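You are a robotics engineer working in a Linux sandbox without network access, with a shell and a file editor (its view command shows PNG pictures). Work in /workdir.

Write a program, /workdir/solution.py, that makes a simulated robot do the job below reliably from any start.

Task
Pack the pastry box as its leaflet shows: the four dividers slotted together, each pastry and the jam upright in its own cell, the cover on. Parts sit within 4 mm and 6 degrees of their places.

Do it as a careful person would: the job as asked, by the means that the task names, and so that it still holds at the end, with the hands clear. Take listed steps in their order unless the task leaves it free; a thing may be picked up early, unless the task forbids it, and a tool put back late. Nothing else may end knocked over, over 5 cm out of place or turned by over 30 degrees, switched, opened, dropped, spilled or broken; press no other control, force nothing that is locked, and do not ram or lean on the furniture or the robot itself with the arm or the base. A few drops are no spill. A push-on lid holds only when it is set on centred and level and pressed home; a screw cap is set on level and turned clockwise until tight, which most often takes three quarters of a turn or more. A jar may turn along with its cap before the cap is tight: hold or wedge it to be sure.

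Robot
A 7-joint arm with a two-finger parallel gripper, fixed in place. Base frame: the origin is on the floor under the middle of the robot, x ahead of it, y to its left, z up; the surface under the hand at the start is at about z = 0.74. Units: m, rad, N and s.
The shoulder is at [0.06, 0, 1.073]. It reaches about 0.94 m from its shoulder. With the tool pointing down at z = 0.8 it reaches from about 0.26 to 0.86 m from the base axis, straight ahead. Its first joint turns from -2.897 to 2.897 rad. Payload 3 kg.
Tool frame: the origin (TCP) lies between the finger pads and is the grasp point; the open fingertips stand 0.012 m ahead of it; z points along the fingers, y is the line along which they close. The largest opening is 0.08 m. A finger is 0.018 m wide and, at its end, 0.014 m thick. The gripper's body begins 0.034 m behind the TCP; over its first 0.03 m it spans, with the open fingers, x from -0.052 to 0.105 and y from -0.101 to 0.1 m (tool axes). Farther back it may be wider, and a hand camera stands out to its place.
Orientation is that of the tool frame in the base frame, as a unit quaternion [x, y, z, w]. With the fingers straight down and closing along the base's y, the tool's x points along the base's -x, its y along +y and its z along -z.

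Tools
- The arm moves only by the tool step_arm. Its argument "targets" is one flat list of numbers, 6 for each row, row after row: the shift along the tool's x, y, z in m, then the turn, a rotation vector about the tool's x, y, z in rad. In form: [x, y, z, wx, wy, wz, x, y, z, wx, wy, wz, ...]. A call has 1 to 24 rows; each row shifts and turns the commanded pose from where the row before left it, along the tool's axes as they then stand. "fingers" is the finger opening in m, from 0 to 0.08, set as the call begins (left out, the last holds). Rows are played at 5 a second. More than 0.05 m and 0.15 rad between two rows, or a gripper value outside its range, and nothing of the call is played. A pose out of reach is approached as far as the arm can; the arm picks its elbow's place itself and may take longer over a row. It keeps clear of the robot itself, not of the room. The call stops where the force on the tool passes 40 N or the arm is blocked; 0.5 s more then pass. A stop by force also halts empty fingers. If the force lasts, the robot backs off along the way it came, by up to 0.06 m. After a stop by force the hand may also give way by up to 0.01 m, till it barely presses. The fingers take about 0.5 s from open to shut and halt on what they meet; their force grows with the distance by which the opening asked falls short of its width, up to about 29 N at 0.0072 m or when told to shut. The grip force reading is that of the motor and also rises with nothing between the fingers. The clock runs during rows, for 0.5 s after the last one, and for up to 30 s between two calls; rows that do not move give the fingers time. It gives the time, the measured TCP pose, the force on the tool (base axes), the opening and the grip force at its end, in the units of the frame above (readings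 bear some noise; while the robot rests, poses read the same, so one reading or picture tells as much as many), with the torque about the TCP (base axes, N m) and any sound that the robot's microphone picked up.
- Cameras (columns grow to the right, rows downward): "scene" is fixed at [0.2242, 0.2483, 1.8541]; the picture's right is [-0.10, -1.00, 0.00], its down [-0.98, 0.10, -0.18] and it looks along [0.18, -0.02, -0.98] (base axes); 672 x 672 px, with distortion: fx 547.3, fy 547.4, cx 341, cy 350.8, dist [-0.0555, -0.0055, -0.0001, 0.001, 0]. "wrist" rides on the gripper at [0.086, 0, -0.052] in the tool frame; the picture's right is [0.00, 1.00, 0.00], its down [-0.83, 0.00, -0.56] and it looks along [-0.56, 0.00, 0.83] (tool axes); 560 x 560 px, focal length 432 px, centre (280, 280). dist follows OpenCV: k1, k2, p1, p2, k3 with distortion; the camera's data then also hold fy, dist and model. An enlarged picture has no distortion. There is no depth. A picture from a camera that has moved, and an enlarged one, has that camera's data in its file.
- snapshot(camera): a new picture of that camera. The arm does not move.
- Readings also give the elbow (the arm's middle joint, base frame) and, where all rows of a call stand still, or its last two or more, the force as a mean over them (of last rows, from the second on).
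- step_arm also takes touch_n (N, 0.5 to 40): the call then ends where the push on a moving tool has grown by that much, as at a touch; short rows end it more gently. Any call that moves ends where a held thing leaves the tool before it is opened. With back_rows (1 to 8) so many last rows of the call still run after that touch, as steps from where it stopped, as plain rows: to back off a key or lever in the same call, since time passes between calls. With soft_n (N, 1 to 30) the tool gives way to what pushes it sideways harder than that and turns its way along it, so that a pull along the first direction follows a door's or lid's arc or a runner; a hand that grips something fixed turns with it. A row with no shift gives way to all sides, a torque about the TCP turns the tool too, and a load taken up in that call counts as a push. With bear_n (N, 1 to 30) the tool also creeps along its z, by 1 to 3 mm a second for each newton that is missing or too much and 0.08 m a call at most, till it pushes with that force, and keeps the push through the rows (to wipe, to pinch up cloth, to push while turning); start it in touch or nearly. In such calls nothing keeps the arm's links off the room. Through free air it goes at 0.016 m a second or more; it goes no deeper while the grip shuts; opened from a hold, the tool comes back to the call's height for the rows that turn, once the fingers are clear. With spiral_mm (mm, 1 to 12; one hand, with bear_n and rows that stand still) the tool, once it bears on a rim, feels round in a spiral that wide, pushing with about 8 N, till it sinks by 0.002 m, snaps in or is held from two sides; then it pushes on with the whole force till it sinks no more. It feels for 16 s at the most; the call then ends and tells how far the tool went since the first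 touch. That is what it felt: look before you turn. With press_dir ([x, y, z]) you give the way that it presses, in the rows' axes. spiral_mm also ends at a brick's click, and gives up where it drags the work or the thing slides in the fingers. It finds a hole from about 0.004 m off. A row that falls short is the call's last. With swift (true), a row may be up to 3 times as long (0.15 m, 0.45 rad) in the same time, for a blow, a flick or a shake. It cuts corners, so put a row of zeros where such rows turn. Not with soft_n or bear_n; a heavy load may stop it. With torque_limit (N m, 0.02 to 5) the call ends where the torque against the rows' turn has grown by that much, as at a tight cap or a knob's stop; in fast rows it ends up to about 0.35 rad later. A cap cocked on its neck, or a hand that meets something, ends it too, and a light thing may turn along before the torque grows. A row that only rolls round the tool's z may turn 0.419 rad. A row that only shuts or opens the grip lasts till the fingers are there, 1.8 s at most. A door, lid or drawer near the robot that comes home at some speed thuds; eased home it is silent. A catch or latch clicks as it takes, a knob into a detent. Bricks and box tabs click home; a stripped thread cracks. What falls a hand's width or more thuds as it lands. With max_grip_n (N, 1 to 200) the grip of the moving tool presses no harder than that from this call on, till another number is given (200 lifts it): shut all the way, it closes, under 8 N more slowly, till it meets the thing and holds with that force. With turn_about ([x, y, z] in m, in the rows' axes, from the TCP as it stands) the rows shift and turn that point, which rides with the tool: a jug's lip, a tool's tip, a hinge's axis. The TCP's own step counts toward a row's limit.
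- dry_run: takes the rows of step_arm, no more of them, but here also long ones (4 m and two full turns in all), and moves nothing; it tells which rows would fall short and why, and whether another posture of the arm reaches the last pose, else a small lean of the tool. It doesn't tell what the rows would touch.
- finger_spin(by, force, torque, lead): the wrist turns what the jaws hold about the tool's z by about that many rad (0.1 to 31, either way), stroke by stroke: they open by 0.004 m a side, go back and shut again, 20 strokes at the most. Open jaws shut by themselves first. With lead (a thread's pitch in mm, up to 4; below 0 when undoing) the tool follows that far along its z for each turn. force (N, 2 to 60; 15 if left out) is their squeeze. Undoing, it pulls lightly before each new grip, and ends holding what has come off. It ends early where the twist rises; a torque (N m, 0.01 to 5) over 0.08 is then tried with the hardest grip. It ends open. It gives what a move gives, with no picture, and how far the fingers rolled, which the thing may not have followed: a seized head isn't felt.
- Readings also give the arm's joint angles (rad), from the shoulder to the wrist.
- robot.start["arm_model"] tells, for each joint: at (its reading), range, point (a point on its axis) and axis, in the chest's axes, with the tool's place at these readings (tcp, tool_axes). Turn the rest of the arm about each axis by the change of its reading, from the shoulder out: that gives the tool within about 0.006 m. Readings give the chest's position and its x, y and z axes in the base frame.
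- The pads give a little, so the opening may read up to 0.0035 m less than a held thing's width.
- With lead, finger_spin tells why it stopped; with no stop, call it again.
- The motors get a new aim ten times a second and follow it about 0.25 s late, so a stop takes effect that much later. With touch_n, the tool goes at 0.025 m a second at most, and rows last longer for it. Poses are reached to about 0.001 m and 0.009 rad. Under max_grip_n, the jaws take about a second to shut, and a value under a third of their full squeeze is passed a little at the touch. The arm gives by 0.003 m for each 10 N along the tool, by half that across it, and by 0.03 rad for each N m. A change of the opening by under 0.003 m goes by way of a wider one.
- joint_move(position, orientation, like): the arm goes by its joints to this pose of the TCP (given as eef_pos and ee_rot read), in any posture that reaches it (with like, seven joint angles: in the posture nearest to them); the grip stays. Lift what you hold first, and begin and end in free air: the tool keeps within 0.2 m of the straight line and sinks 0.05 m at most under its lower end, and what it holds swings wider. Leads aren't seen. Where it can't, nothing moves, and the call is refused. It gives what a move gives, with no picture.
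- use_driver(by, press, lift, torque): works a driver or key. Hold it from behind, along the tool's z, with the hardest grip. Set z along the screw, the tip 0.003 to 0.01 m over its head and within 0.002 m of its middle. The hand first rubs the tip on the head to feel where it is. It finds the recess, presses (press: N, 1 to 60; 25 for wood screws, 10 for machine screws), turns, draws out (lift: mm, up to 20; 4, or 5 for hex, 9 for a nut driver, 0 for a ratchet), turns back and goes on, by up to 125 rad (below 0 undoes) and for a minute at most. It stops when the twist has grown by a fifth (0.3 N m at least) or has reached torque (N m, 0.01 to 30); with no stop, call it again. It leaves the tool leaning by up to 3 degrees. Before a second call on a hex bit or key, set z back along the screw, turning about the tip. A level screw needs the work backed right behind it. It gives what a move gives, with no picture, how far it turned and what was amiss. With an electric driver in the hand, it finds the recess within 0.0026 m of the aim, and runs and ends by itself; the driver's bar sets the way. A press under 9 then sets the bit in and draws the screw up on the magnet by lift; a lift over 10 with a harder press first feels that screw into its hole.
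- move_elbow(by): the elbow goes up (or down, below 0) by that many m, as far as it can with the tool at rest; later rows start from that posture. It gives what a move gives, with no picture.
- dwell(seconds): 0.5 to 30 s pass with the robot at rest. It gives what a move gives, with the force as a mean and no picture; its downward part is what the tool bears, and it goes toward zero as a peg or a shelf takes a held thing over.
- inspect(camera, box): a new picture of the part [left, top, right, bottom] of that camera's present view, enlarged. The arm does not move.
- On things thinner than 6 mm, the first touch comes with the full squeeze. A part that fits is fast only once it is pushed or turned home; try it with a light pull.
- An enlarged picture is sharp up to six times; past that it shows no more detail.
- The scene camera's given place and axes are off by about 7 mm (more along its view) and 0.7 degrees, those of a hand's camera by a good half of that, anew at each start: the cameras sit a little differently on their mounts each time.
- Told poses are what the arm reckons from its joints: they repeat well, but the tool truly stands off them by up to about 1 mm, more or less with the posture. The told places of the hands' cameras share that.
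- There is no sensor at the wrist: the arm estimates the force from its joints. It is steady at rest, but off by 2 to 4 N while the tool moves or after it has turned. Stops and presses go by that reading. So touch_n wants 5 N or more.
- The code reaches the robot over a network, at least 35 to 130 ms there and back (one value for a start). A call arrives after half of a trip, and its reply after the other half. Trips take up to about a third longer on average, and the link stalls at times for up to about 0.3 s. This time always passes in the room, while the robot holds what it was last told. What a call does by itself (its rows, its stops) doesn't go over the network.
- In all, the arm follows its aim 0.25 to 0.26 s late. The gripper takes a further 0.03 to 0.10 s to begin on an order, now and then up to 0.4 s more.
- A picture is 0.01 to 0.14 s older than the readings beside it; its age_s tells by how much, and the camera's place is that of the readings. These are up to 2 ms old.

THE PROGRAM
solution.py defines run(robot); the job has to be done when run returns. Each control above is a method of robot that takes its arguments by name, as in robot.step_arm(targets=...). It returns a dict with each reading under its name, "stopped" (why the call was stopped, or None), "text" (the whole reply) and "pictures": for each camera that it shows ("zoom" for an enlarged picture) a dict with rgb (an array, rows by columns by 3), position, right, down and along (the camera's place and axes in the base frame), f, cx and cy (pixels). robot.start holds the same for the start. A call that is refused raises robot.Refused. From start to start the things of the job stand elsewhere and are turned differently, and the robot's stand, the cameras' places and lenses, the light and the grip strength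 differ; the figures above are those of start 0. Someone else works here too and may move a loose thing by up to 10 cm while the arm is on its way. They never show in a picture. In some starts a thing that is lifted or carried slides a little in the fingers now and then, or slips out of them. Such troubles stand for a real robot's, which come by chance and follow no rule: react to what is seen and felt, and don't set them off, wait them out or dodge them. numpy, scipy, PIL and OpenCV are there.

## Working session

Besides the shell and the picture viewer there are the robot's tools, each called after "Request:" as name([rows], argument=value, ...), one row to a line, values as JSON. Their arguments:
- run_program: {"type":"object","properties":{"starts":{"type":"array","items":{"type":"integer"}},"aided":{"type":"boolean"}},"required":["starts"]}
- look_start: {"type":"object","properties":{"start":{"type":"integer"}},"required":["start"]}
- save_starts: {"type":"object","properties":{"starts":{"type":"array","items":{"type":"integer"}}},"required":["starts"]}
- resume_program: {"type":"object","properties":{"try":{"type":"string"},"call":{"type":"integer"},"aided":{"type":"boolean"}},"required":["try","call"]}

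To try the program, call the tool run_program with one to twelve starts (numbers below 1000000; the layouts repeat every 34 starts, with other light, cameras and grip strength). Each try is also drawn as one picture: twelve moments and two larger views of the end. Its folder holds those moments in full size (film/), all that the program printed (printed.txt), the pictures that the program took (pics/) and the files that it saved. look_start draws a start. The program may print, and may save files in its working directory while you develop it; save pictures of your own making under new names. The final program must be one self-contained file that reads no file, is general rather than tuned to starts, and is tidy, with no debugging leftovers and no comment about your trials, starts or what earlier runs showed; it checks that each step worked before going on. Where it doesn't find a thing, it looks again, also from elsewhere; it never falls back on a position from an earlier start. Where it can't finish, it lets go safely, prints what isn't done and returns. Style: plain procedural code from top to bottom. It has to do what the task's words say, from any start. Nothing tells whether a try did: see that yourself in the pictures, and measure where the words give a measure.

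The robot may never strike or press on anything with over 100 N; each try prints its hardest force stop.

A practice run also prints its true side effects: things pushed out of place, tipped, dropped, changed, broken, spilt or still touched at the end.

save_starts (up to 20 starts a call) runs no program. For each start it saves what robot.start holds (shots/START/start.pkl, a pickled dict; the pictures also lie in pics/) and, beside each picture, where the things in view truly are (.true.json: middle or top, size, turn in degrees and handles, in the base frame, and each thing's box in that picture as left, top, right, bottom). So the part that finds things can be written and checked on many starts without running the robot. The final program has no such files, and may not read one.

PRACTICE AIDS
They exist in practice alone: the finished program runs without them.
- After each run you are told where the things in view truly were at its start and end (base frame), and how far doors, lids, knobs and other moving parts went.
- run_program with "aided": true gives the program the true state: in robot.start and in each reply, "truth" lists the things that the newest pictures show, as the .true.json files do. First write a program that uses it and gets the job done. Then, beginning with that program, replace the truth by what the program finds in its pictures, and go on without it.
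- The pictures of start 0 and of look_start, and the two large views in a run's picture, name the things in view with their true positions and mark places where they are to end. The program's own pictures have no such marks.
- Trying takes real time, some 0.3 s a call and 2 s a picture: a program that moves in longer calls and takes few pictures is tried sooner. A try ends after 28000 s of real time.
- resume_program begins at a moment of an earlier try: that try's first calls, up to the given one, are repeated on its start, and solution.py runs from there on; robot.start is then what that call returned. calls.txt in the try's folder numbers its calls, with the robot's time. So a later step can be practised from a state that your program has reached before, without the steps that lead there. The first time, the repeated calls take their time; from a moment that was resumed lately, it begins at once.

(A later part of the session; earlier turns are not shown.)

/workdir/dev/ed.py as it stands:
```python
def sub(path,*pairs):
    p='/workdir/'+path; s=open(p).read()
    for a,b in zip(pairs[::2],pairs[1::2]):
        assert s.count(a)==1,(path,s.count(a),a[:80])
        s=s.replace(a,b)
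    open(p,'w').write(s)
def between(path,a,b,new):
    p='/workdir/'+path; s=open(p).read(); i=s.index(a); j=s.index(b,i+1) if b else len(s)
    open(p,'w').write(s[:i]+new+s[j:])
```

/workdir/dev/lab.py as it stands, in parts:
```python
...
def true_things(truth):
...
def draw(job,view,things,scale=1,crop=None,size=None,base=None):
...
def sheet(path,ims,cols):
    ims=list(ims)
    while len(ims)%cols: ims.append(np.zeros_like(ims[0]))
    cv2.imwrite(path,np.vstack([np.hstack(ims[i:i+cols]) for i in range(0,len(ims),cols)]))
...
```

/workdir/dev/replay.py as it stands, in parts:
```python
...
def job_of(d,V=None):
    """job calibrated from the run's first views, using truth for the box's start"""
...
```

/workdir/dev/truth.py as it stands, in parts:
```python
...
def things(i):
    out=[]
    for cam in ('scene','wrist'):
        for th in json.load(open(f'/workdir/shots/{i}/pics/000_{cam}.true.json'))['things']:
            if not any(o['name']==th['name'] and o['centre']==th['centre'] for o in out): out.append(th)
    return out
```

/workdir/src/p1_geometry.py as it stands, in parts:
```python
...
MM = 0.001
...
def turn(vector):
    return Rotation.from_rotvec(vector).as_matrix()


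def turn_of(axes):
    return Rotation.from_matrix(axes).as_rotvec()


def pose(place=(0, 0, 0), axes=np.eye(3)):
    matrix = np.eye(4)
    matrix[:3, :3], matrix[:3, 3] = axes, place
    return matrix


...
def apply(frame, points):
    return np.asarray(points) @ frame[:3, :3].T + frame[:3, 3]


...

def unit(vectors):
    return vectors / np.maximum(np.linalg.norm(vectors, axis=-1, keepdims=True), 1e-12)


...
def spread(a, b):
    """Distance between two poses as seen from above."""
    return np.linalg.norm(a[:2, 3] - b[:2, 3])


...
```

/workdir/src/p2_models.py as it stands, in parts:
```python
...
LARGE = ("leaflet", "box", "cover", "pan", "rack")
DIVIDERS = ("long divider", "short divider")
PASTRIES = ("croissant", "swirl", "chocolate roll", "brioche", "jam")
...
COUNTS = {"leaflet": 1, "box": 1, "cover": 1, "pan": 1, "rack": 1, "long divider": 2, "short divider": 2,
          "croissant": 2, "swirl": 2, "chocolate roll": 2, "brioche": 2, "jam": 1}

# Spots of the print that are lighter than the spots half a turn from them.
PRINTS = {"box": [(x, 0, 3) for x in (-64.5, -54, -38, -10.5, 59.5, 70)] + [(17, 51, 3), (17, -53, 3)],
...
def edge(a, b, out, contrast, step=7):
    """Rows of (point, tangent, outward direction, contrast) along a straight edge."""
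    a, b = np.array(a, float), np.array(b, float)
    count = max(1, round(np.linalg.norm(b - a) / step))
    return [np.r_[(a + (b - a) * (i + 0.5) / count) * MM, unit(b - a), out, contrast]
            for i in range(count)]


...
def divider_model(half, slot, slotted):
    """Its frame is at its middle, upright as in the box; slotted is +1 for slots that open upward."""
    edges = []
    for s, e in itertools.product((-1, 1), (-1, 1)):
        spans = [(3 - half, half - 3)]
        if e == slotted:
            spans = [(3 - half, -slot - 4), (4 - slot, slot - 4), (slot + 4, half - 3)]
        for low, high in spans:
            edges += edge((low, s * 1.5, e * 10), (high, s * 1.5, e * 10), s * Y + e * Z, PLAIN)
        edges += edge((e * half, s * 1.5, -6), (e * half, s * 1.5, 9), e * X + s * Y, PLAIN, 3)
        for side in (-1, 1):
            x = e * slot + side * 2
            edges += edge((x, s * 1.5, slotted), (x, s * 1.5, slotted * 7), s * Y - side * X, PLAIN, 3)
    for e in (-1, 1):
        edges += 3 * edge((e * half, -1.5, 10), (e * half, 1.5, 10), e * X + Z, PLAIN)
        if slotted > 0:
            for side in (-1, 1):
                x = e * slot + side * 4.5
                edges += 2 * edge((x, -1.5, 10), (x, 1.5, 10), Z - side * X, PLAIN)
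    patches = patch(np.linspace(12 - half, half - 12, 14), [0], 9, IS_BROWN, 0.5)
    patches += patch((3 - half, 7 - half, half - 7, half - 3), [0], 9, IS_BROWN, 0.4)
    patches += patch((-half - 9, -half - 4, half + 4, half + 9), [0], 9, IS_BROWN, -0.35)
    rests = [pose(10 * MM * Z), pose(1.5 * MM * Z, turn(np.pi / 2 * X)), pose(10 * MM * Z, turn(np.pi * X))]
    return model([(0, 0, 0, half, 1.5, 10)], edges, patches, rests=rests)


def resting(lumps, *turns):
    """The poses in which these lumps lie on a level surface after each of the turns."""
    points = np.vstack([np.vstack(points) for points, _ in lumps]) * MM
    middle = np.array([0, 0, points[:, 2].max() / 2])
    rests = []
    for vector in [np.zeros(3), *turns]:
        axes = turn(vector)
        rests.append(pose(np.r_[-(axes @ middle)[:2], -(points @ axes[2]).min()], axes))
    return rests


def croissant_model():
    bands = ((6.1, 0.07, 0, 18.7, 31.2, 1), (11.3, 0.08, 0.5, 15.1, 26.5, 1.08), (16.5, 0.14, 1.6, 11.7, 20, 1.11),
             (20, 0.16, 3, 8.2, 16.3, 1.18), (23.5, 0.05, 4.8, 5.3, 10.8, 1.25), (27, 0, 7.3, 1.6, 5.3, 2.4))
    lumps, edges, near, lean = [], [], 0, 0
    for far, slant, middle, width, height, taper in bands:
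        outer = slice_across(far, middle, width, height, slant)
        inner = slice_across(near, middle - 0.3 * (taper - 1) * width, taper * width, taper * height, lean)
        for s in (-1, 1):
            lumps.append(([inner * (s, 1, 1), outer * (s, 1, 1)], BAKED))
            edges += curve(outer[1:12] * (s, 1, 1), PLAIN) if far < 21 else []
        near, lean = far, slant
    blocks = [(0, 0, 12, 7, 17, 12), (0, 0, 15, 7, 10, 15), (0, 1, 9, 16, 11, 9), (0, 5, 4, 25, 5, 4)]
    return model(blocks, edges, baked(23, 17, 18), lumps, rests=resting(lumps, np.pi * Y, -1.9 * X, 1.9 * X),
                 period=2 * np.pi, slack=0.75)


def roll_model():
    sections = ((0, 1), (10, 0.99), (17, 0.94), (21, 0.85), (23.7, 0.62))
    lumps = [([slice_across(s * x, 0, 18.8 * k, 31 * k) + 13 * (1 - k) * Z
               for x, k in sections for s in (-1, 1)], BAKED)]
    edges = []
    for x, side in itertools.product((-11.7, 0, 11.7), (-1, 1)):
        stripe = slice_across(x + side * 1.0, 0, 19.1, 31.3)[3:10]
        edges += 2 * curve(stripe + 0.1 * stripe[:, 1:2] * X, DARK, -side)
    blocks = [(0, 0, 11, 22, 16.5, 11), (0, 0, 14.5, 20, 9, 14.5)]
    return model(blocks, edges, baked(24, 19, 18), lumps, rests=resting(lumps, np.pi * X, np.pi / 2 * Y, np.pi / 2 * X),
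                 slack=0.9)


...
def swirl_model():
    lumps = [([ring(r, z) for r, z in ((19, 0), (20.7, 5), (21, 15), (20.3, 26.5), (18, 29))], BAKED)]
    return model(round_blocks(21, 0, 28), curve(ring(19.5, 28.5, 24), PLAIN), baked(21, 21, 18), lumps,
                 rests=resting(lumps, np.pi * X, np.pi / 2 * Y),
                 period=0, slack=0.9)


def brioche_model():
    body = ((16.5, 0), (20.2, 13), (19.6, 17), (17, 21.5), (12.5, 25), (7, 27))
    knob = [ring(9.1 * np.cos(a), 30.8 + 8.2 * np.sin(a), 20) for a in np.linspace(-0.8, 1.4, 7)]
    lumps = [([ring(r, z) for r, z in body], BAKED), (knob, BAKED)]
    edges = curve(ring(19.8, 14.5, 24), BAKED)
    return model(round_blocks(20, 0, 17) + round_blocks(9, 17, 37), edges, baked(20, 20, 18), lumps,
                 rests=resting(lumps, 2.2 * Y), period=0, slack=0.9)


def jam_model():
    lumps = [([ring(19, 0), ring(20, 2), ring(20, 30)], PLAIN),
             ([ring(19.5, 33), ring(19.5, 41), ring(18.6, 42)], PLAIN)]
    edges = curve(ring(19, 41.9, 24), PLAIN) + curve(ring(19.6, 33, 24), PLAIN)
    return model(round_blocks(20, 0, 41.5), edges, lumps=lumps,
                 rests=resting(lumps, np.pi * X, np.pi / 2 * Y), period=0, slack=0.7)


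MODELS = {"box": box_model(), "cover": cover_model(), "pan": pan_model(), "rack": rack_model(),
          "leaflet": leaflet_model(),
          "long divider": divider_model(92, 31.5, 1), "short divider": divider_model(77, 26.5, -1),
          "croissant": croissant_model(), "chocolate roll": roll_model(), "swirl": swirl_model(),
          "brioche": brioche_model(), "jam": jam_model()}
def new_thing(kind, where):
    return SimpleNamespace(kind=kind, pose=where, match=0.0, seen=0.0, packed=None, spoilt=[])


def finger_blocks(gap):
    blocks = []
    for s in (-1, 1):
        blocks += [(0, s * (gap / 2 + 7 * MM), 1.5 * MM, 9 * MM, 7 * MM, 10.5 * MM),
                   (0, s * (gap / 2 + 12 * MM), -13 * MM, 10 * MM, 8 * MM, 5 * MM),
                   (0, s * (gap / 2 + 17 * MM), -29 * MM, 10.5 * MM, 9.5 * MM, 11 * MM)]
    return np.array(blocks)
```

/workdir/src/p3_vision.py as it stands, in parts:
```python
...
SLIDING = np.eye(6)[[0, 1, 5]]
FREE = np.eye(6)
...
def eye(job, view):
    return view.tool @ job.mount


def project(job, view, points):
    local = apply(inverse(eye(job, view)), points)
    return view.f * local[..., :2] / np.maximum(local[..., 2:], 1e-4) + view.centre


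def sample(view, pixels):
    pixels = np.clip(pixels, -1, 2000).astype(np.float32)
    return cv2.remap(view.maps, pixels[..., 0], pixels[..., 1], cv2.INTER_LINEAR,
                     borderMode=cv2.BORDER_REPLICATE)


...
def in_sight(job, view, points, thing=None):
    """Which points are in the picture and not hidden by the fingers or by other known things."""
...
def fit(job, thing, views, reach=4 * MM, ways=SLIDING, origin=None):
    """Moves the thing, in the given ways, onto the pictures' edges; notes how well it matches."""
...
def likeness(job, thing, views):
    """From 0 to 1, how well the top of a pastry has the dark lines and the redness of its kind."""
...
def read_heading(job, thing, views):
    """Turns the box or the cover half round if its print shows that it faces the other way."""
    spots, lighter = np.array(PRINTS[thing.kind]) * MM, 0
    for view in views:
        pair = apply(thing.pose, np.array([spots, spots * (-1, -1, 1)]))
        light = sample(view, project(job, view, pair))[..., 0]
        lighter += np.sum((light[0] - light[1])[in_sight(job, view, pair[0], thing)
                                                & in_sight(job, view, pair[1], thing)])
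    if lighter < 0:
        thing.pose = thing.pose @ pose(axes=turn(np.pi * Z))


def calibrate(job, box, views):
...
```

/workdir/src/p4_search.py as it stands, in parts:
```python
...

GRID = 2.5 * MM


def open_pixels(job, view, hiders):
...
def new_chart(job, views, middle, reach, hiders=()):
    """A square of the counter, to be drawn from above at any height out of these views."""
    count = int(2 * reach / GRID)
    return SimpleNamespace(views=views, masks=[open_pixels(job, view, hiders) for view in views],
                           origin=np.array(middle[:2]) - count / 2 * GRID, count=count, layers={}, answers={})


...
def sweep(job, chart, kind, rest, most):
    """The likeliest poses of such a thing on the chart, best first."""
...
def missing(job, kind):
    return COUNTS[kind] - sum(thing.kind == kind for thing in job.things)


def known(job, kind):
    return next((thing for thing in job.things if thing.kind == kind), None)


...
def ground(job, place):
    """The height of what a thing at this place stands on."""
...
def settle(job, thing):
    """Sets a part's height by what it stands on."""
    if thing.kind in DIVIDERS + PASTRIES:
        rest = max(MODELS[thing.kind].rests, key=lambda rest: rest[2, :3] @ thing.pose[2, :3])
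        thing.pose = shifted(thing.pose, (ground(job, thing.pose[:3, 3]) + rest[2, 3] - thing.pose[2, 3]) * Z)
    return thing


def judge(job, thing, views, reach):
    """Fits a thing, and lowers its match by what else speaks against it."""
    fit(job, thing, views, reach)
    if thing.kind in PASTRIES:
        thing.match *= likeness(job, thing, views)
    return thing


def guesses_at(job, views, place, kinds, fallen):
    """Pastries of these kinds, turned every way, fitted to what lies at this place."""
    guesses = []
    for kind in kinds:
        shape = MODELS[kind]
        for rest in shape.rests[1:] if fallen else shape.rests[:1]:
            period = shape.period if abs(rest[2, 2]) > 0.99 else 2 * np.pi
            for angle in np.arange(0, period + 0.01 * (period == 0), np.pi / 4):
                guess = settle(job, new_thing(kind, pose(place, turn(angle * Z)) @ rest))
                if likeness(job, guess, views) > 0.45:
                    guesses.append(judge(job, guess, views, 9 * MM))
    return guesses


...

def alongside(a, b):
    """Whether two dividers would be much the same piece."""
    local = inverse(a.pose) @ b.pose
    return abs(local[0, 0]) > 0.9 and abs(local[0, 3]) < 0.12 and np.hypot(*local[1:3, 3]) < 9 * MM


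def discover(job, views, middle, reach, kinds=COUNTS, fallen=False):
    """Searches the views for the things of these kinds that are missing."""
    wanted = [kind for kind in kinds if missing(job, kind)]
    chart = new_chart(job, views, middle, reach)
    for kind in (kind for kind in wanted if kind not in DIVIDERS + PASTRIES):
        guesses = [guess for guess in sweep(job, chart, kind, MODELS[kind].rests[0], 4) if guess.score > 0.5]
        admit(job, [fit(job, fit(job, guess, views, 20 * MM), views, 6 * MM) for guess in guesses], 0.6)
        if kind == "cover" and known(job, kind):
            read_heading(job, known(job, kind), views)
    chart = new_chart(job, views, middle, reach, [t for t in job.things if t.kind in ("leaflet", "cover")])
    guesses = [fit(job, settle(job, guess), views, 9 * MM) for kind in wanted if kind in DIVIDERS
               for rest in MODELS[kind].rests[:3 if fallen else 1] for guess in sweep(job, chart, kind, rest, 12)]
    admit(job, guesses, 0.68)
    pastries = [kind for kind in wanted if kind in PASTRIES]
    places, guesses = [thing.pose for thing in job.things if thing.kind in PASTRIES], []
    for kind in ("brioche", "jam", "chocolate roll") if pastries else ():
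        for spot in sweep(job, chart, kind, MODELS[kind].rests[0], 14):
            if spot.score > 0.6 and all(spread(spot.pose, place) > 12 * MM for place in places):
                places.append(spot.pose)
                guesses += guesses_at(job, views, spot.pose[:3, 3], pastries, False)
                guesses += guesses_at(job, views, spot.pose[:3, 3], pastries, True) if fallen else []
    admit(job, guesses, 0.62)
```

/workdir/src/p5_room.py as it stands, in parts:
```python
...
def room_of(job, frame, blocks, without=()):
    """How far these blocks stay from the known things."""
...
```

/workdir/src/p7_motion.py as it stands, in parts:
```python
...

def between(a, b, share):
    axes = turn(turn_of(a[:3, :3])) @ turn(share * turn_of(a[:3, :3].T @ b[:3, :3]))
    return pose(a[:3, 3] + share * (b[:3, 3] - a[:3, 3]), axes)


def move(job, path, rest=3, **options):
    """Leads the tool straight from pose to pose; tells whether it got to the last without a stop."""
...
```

```bash
cd /workdir && cp -r src src_ctx6 && cat > /tmp/e1.py <<'EOF'
exec(open('/workdir/dev/ed.py').read())
sub('src/p2_models.py','packed=None, spoilt=[])','origin=None, spoilt=[])',
 '''def finger_blocks(gap):''','''def is_upright(thing):
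    return thing.pose[2, 2] > 0.97


def is_flat(thing):
    return thing.kind in DIVIDERS and abs(thing.pose[2, 1]) > 0.9


def finger_blocks(gap):''',
 '''"long divider": divider_model(92, 31.5, 1), "short divider": divider_model(77, 26.5, -1),''',
 '''"long divider": divider_model(92, *SLOTS["long divider"]),
          "short divider": divider_model(77, *SLOTS["short divider"]),''',
 '''# Spots of the print''','''# How far a divider's slots are from its middle, and whether they open upward or downward in the box.
SLOTS = {"long divider": (31.5, 1), "short divider": (26.5, -1)}

# Spots of the print''',
 '''"""Its frame is at its middle, upright as in the box; slotted is +1 for slots that open upward."""''',
 '''"""Its frame is at its middle, upright as in the box."""''')
sub('src/p1_geometry.py','''def unit(vectors):''','''def turned_round(frame):
    return pose(frame[:3, 3], turn(np.pi * Z) @ frame[:3, :3])


def between(a, b, share):
    axes = turn(turn_of(a[:3, :3])) @ turn(share * turn_of(a[:3, :3].T @ b[:3, :3]))
    return pose(a[:3, 3] + share * (b[:3, 3] - a[:3, 3]), axes)


def unit(vectors):''')
sub('src/p7_motion.py','''def between(a, b, share):
    axes = turn(turn_of(a[:3, :3])) @ turn(share * turn_of(a[:3, :3].T @ b[:3, :3]))
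    return pose(a[:3, 3] + share * (b[:3, 3] - a[:3, 3]), axes)


''','')
sub('src/p3_vision.py','''        thing.pose = thing.pose @ pose(axes=turn(np.pi * Z))

''','''        thing.pose = turned_round(thing.pose)


def read_slots(job, thing, views):
    """Turns a flat divider half round if its slots show along its other edge."""
    slot, side = SLOTS[thing.kind]
    spots = np.array([[(s * slot + aside, 0, side * z) for s in (-1, 1) for z in (3, 5, 7)]
                      for aside in (0, -6, 6)]) * MM
    clearer = 0
    for view in views:
        pair = np.array([apply(frame, spots) for frame in (thing.pose, turned_round(thing.pose))])
        if in_sight(job, view, pair.reshape(-1, 3), thing).mean() > 0.7:
            own, other = (sample(view, project(job, view, points)) for points in pair)
            clearer += np.abs(own[0] - own[1:].mean(0)).sum() - np.abs(other[0] - other[1:].mean(0)).sum()
    if clearer < 0:
        thing.pose = turned_round(thing.pose)

''')
between('src/p4_search.py','def judge(','def guesses_at','''def judge(job, thing, views, reach, ways=SLIDING):
    """Fits a pastry, and lowers its match as far as its top looks unlike its kind."""
    fit(job, thing, views, reach, ways, apply(thing.pose, WAIST))
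    thing.match *= likeness(job, thing, views)
    return thing


def fit_large(job, thing, views):
    """Until the camera is calibrated the views disagree, and the best of them judges the match."""
    fit(job, fit(job, thing, views, 20 * MM), views, 6 * MM)
    if job.doubt > MM and thing.seen:
        twins = [fit(job, new_thing(thing.kind, thing.pose), [view], 10 * MM) for view in views]
        thing.match = max(twin.match * min(1, twin.seen / (0.8 * thing.seen)) for twin in twins)
    return thing


''')
between('src/p4_search.py','def guesses_at','def alongside','''def upright_at(job, views, place, kind):
    """Upright pastries of this kind, facing every way, fitted to what lies at this place."""
    guesses = [settle(job, new_thing(kind, pose(place, turn(angle * Z))))
               for angle in np.arange(0, max(MODELS[kind].period, 0.1), np.pi / 4)]
    return [judge(job, guess, views, 9 * MM) for guess in guesses if likeness(job, guess, views) > 0.45]


def tumbled_at(job, views, place, kind):
    """Pastries of this kind, tipped every way, fitted to what lies at this place."""
    guesses = [fit(job, new_thing(kind, pose(place + 0.02 * Z, axes) @ pose(-WAIST)), views, 14 * MM, FREE[:3])
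               for axes in Rotation.create_group("I").as_matrix()]
    guesses = [judge(job, judge(job, guess, views, 10 * MM, FREE), views, 6 * MM, FREE)
               for guess in sorted(guesses, key=lambda guess: -guess.match)[:8]]
    floats = [apply(guess.pose, WAIST)[2] - WAIST[2] - ground(job, place) for guess in guesses]
    return [guess for guess, high in zip(guesses, floats) if (6 if is_upright(guess) else -6) * MM < high < 35 * MM]


def admit(job, guesses, least):
    """Adds the best of these guesses to the known things, as far as such things are missing."""
    for guess in guesses:
        holder = (guess.kind in PASTRIES and known(job, "pan")) or known(job, "box")
        if holder:
            guess.match -= 2 * max(0, spread(holder.pose, guess.pose) - 0.46)
    for guess in sorted(guesses, key=lambda guess: -guess.match):
        overlap = -room_of(job, guess.pose, MODELS[guess.kind].blocks)
        if (guess.match > least and guess.seen > (0.25 if guess.kind in LARGE else 0.45) and missing(job, guess.kind)
                and overlap < (2.5 if guess.kind in DIVIDERS else 6 if is_upright(guess) else 9) * MM
                and not any(guess.kind in DIVIDERS and other.kind in DIVIDERS and alongside(guess, other)
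                            for other in job.things)):
            job.things.append(guess)


''')
between('src/p4_search.py','def discover(',None,'''def pastry_spots(job, chart):
    """Places on the chart where something like a pastry lies and none is known, the likeliest first."""
    spots = [spot for kind in ("brioche", "jam", "chocolate roll") for spot in sweep(job, chart, kind, np.eye(4), 14)]
    taken, found = [thing.pose @ pose(WAIST) for thing in job.things if thing.kind in PASTRIES], []
    for spot in sorted(spots, key=lambda spot: -spot.score):
        if all(spread(spot.pose, place) > 12 * MM for place in taken):
            taken.append(spot.pose)
            found.append(spot)
    return found


def discover(job, views, middle, reach, kinds):
    """Searches the views for the missing things of these kinds: first upright, then fallen over."""
    wanted = [kind for kind in COUNTS if kind in kinds and missing(job, kind)]
    chart = new_chart(job, views, middle, reach)
    for kind in (kind for kind in wanted if kind in LARGE):
        guesses = sweep(job, chart, kind, MODELS[kind].rests[0], 4)
        admit(job, [fit_large(job, guess, views) for guess in guesses if guess.score > 0.5], 0.6)
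        if kind == "cover" and known(job, kind):
            read_heading(job, known(job, kind), views)
    chart = new_chart(job, views, middle, reach, [t for t in job.things if t.kind in ("leaflet", "cover")])
    for lying in range(2):
        admit(job, [fit(job, settle(job, guess), views, 9 * MM) for kind in wanted
                    if kind in DIVIDERS and missing(job, kind)
                    for guess in sweep(job, chart, kind, MODELS[kind].rests[lying], 12)], 0.68)
    pastries = [kind for kind in wanted if kind in PASTRIES]
    if pastries:
        guesses = [guess for spot in pastry_spots(job, chart) if spot.score > 0.6
                   for kind in pastries for guess in upright_at(job, views, spot.pose[:3, 3], kind)]
        admit(job, guesses, 0.72)
        fallen = [kind for kind in pastries if missing(job, kind) and any(t.kind == kind for t in job.lost)]
        for spot, kind in itertools.product(pastry_spots(job, chart)[:4] if fallen else (), fallen):
            guesses += tumbled_at(job, views, spot.pose[:3, 3], kind)
        admit(job, guesses, 0.62)
''')
sub('src/p4_search.py','GRID = 2.5 * MM\n','GRID = 2.5 * MM\nWAIST = 16 * MM * Z\n')
EOF
python /tmp/e1.py && grep -n "rests" src/*.py | grep -v "^src/p2" ; grep -n "lose\|STOP" runs/012_start2/debug.txt | head -20
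```

```text
src/p4_search.py:139:        rest = max(MODELS[thing.kind].rests, key=lambda rest: rest[2, :3] @ thing.pose[2, :3])
src/p4_search.py:214:        guesses = sweep(job, chart, kind, MODELS[kind].rests[0], 4)
src/p4_search.py:222:                    for guess in sweep(job, chart, kind, MODELS[kind].rests[lying], 12)], 0.68)
src/p9_job.py:197:        end = spot @ pose(axes=turn((bearing(start[:3, 0]) + angle) * Z)) @ MODELS[thing.kind].rests[0]
34: 51  119   STOP stopped in row 4: the force on the tool changed by as much as was aske [0.4448 0.4294 0.7644] [2.5 0.0 2.6] 0.002
46: 72  160   STOP stopped in row 4: the force on the tool changed by as much as was aske [0.4163 0.3838 0.7631] [0.3 0.7 0.7] 0.002
59: 93  196   STOP stopped in row 4: the force on the tool changed by as much as was aske [0.4051 0.4320 0.7603] [0.3 -1.2 -0.4] 0.0023
72:114  234   STOP stopped in row 4: the force on the tool changed by as much as was aske [0.4499 0.3903 0.7605] [-1.3 -0.5 0.4] 0.0023
109:159  320   STOP stopped in row 4: the force on the tool changed by as much as was aske [0.4670 0.4528 0.7788] [-1.3 0.2 0.4] 0.0399
132:196  386   STOP stopped in row 15: the held thing left the tool; the commanded pose is [0.4290 0.4147 0.8271] [0.6 -0.5 -2.2] 0.0356
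135:198  391     lose choco@[510 408 796] m0.77 s0.77 err[84 -15 44] 35deg tilt36
173:275  546   STOP stopped in row 1: the force on the tool changed by as much as was aske [0.4286 0.4130 0.8205] [-0.3 -0.2 0.5] 0.0383
177:280  552   STOP stopped in row 1: the force on the tool changed by as much as was aske [0.4291 0.4134 0.8195] [-0.4 -0.5 1.7] 0.0386
181:285  557   STOP stopped in row 1: the force on the tool changed by as much as was aske [0.4286 0.4139 0.8194] [-0.2 1.3 1.5] 0.0386
195:310  598   STOP stopped in row 1: the force on the tool changed by as much as was aske [0.4300 0.4133 0.8196] [0.3 -2.3 -0.3] 0.0386
199:315  603   STOP stopped in row 1: the force on the tool changed by as much as was aske [0.4296 0.4137 0.8190] [-1.6 0.0 1.5] 0.0386
203:320  609   STOP stopped in row 1: the force on the tool changed by as much as was aske [0.4297 0.4135 0.8184] [0.8 -0.8 1.0] 0.0386
215:333  628     lose jam@[490 563 740] m0.17 s1.00 err[-22 54 0]
227:356  669   STOP stopped in row 1: the force on the tool changed by as much as was aske [0.4296 0.4127 0.8185] [0.6 -1.5 -0.3] 0.0386
233:363  677   STOP stopped in row 1: the force on the tool changed by as much as was aske [0.4297 0.4138 0.8175] [0.3 -0.1 -0.6] 0.0386
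237:368  682   STOP stopped in row 1: the force on the tool changed by as much as was aske [0.4300 0.4139 0.8174] [-0.5 0.1 -0.4] 0.0386
241:373  691     STOP stopped in row 3: the force on the tool changed by as much as was aske [0.2931 0.3387 0.7725] [-0.9 -0.3 -0.4] 0.0386
252:393  723   STOP stopped in row 1: the force on the tool changed by as much as was aske [0.4283 0.4149 0.8206] [-0.5 0.4 0.5] 0.0386
256:398  729   STOP stopped in row 1: the force on the tool changed by as much as was aske [0.4294 0.4143 0.8200] [0.3 -0.5 0.8] 0.0386
```

```bash
cd /workdir && grep -h "found \(long\|short\)" runs/01[2-5]*/debug.txt | grep -o " m0\.[0-9]*" | sort | uniq -c | tr '\n' ' '; echo; grep -h "found \(cro\|cho\|swi\|bri\|jam\)" runs/01[2-5]*/debug.txt | grep -o " m0\.[0-9]*" | sort | uniq -c | tr '\n' ' '; sed -n 130,150p runs/012_start2/debug.txt | cut -c1-150
```

```text
      1  m0.76       1  m0.77       1  m0.78       1  m0.79       2  m0.80       4  m0.81       4  m0.82       2  m0.83       9  m0.84       7  m0.85       2  m0.86       2  m0.87       1  m0.89 
      1  m0.62       1  m0.68       1  m0.72       1  m0.74       1  m0.76       1  m0.77       2  m0.78       1  m0.80       3  m0.81       3  m0.82       2  m0.83       3  m0.84       4  m0.85      11  m0.86       6  m0.87      10  m0.88       5  m0.89      14  m0.90       9  m0.91       8  m0.92       3  m0.93       1  m0.94 194  381     refit pick_up True choco@[241 383 740] m0.77 s0.77 err[0 -0 -0] -2deg moved 0.2 0.2
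195  383   = pick_up True gap 45.9 (8s)
196  386   STOP stopped in row 15: the held thing left the tool; the commanded pose is [0.4290 0.4147 0.8271] [0.6 -0.5 -2.2] 0.0356
196  386   TRUE short divider now [0.406, 0.436, 0.753] -134.0 177 nearest old 3 mm
198  391   put_away dropped
198  391     lose choco@[510 408 796] m0.77 s0.77 err[84 -15 44] 35deg tilt36
198  391 fill 6 chocolate roll ---------- real 286s
198  391   find_missing chocolate roll lost ['chocolate roll']
216  431     found choco@[-227 892 764] m0.74 s0.53 err[-664 480 -4] 34deg tilt36
216  431   = find_missing [] (34s)
220  449   refit refresh True brioc@[587 471 740] m0.68 s0.21 err[2 3 1] moved 2.8 0.0
220  449   pick_up choco@[581 285 741] m0.86 s1.00 err[-0 -0 -0] -1deg u0 tip20 across0 lean0 spin2.1 r0.59 cost0.8 gap63 
222  452     refit approach True choco@[580 285 741] m0.86 s1.00 err[-1 0 -0] -1deg moved 0.5 0.2
222  452     refit approach True pan@[617 210 740] m0.77 s0.68 err[-0 -1 -0] -0deg moved 0.1 0.1
228  461     refit pick_up True choco@[580 285 741] m0.84 s0.77 err[0 -0 -0] -1deg moved 0.3 0.4
229  463   = pick_up True gap 45.9 (7s)
231  466   hold choco@[512 407 795] m0.88 s0.77 err[-0 0 0] -1deg gap 45.9 
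231  466   refit hover_over True box@[429 413 740] m0.91 s0.26 err[0 -0 0] 0deg moved 0.2 0.0
233  470   = lower True drop 2.1 off [-0.0 0.3 -0.0] F [0.1 1.1 0.0] 
234  472   TRUE mini chocolate roll now [0.511, 0.408, 0.758] -42.0 0 nearest old 3 mm
236  473     refit check_laid True choco@[512 408 743] m0.75 s1.00 err[1 -0 1] -2deg moved 0.3 0.1
```

```bash
cd /workdir && cat > /tmp/e2.py <<'EOF'
exec(open('/workdir/dev/ed.py').read())
between('src/p2_models.py','def resting(','def croissant_model','')
sub('src/p2_models.py',
 ''', rests=resting(lumps, np.pi * Y, -1.9 * X, 1.9 * X),
                 period=2 * np.pi, slack=0.75)''',', period=2 * np.pi, slack=0.75)',
 ''', rests=resting(lumps, np.pi * X, np.pi / 2 * Y, np.pi / 2 * X),
                 slack=0.9)''',', slack=0.9)',
 ''',
                 rests=resting(lumps, np.pi * X, np.pi / 2 * Y),
                 period=0, slack=0.9)''',', period=0, slack=0.9)',
 ''',
                 rests=resting(lumps, 2.2 * Y), period=0, slack=0.9)''',''',
                 period=0, slack=0.9)''',
 ''',
                 rests=resting(lumps, np.pi * X, np.pi / 2 * Y), period=0, slack=0.7)''',', period=0, slack=0.7)',
 ''', pose(10 * MM * Z, turn(np.pi * X))]''',']')
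between('src/p4_search.py','def admit(','def alongside','''def admit(job, guesses, least):
    """Adds the best of these guesses to the known things, as far as such things are missing."""
    for guess in sorted(guesses, key=lambda guess: -credit(job, guess)):
        overlap = -room_of(job, guess.pose, MODELS[guess.kind].blocks)
        if (credit(job, guess) > least and missing(job, guess.kind)
                and guess.seen > (0.25 if guess.kind in LARGE else 0.45)
                and overlap < (2.5 if guess.kind in DIVIDERS else 6 if is_upright(guess) else 9) * MM
                and not any(guess.kind in DIVIDERS and other.kind in DIVIDERS and alongside(guess, other)
                            for other in job.things)):
            job.things.append(guess)


def credit(job, guess):
    """A guess's match, lowered where it lies far from the other things of the job."""
    holder = (guess.kind in PASTRIES and known(job, "pan")) or known(job, "box")
    return guess.match - (2 * max(0, spread(holder.pose, guess.pose) - 0.46) if holder else 0)


''')
between('src/p4_search.py','def discover(',None,'''def find_dividers(job, chart, kinds):
    guesses = []
    for lying, least in enumerate((0.78, 0.68)):
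        guesses += [fit(job, settle(job, guess), chart.views, 9 * MM) for kind in kinds if missing(job, kind)
                    for guess in sweep(job, chart, kind, MODELS[kind].rests[lying], 12)]
        admit(job, guesses, least)


def find_pastries(job, chart, kinds):
    guesses = [guess for spot in pastry_spots(job, chart) if spot.score > 0.6
               for kind in kinds for guess in upright_at(job, chart.views, spot.pose[:3, 3], kind)]
    admit(job, guesses, 0.75)
    fallen = [kind for kind in kinds if missing(job, kind) and any(thing.kind == kind for thing in job.lost)]
    for spot, kind in itertools.product(pastry_spots(job, chart)[:4] if fallen else (), fallen):
        guesses += tumbled_at(job, chart.views, spot.pose[:3, 3], kind)
    admit(job, guesses, 0.62)


def discover(job, views, middle, reach, kinds):
    """Searches the views for the missing things of these kinds, from the large to the small."""
    chart = new_chart(job, views, middle, reach)
    for kind in (kind for kind in LARGE if kind in kinds and missing(job, kind)):
        guesses = sweep(job, chart, kind, MODELS[kind].rests[0], 4)
        admit(job, [fit_large(job, guess, views) for guess in guesses if guess.score > 0.5], 0.6)
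        if kind == "cover" and known(job, kind):
            read_heading(job, known(job, kind), views)
    chart = new_chart(job, views, middle, reach, [t for t in job.things if t.kind in ("leaflet", "cover")])
    for find, family in ((find_dividers, DIVIDERS), (find_pastries, PASTRIES)):
        if wanted := [kind for kind in family if kind in kinds and missing(job, kind)]:
            find(job, chart, wanted)
''')
EOF
python /tmp/e2.py && cat > dev/t27.py <<'EOF'
exec(open('/workdir/dev/lab.py').read())
job,V,T=job_of('012_start2'); print(sorted(V))
for k in sorted(V):
    if 196<k<240: print(k,np.round(V[k].tool[:3,3],2),[ (t['centre'],t['yaw'],t['tilt']) for t in V[k].truth if 'choc' in t['name'] and t['tilt']>5])
EOF
python dev/t27.py
```

```text
[5, 7, 9, 11, 13, 16, 18, 20, 22, 24, 26, 28, 30, 33, 36, 39, 41, 49, 57, 60, 62, 70, 78, 81, 83, 91, 99, 102, 104, 112, 120, 123, 125, 131, 134, 139, 142, 144, 150, 155, 157, 162, 165, 167, 173, 176, 181, 186, 188, 194, 201, 204, 208, 210, 212, 214, 216, 220, 222, 228, 231, 236, 240, 242, 248, 251, 256, 260, 262, 268, 273, 278, 283, 289, 294, 297, 299, 305, 308, 313, 318, 323, 328, 331, 333, 336, 339, 343, 345, 351, 354, 359, 361, 366, 371, 376, 380, 382, 388, 391, 396, 401, 406, 411, 414, 416, 422, 425, 427, 432, 437, 442, 444, 449, 452, 454, 460, 463, 465, 470, 475, 477, 482, 487, 490, 492, 498, 501, 506, 511, 516, 521, 524, 526, 532, 535, 540, 542, 547, 552, 554, 559, 562, 564, 570, 573, 578, 583, 588, 593]
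201 [0.5  0.39 1.01] [([0.426, 0.423, 0.768], 101.0, 36)]
204 [0.52 0.42 1.01] [([0.426, 0.423, 0.768], 101.0, 36)]
208 [ 0.61 -0.1   1.16] [([0.426, 0.423, 0.768], 101.0, 36)]
210 [0.59 0.18 1.16] [([0.426, 0.423, 0.768], 101.0, 36)]
212 [0.44 0.41 1.17] [([0.426, 0.423, 0.768], 101.0, 36)]
214 [0.2  0.54 1.17] [([0.426, 0.423, 0.768], 101.0, 36)]
216 [-0.08  0.54  1.16] [([0.426, 0.423, 0.768], 101.0, 36)]
220 [0.59 0.28 0.97] [([0.426, 0.423, 0.768], 101.0, 36)]
222 [0.58 0.28 0.84] [([0.426, 0.423, 0.768], 101.0, 36)]
228 [0.58 0.29 0.77] [([0.426, 0.423, 0.768], 101.0, 36)]
231 [0.51 0.41 0.83] [([0.426, 0.423, 0.768], 101.0, 36)]
236 [0.51 0.41 0.85] [([0.426, 0.423, 0.768], 101.0, 36)]
```

```bash
cd /workdir && cat > dev/t27.py <<'EOF'
exec(open('/workdir/dev/lab.py').read())
job,V,T=job_of('012_start2'); views=[V[201],V[204]]
tr=V[201].truth+[t for t in V[204].truth if not any(t['centre']==u['centre'] for u in V[201].truth)]
job.things=[t for t in true_things([t for t in tr if not('choc' in t['name'] and t['tilt']>5)]) if t.kind not in('leaflet',)]
for t in job.things:
    if t.kind in DIVIDERS: t.pose[2,3]=.753
job.things=[t for t in job.things if t.kind!='box']+[job.box]
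print([(t.kind) for t in job.things]); job.lost=[new_thing('chocolate roll',np.eye(4))]
chart=new_chart(job,views,np.array([.5,.41,0]),.25)
print([(np.round(s.pose[:2,3],3),round(s.score,2)) for s in pastry_spots(job,chart)[:8]])
t0=time.time(); G=tumbled_at(job,views,pastry_spots(job,chart)[0].pose[:3,3],'chocolate roll'); print(time.time()-t0)
for g in G: print(np.round(apply(g.pose,WAIST),4),'tilt %.0f m %.2f'%(np.degrees(np.arccos(g.pose[2,2])),g.match),g.seen)
n=len(job.things); t0=time.time(); discover(job,views,np.array([.5,.41,0]),.25,['chocolate roll']); print(time.time()-t0)
for g in job.things[n:]: print('ADM',np.round(apply(g.pose,WAIST),4),'tilt %.0f m %.2f'%(np.degrees(np.arccos(g.pose[2,2])),g.match))
c=np.array([.426,.423,.768]); g=max(G,key=lambda g:g.match)
sheet('view/a.png',[draw(job,v,[g],crop=(c,.05),size=350) for v in views],2)
EOF
python dev/t27.py
```

```text
['long divider', 'short divider', 'long divider', 'short divider', 'swirl', 'croissant', 'brioche', 'jam', 'brioche', 'croissant', 'swirl', 'chocolate roll', 'cover', 'pan', 'box']
[(array([0.425, 0.422]), np.float64(0.96)), (array([0.468, 0.375]), np.float64(0.78)), (array([0.498, 0.408]), np.float64(0.77)), (array([0.435, 0.342]), np.float64(0.71)), (array([0.39 , 0.452]), np.float64(0.68)), (array([0.358, 0.418]), np.float64(0.67)), (array([0.395, 0.38 ]), np.float64(0.67)), (array([0.532, 0.402]), np.float64(0.66))]
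3.8481476306915283
[0.4245 0.4239 0.7676] tilt 142 m 0.64 1.0
[0.4245 0.4239 0.7676] tilt 142 m 0.64 1.0
[0.4254 0.4225 0.7656] tilt 158 m 0.63 1.0
[0.4268 0.4226 0.768 ] tilt 52 m 0.69 1.0
[0.4268 0.4225 0.7681] tilt 52 m 0.69 1.0
[0.4254 0.4226 0.7656] tilt 158 m 0.64 1.0
[0.431  0.4268 0.7702] tilt 168 m 0.51 0.987012987012987
[0.431  0.4268 0.7702] tilt 168 m 0.51 0.987012987012987
14.53683876991272
ADM [0.4268 0.4226 0.768 ] tilt 52 m 0.69
```

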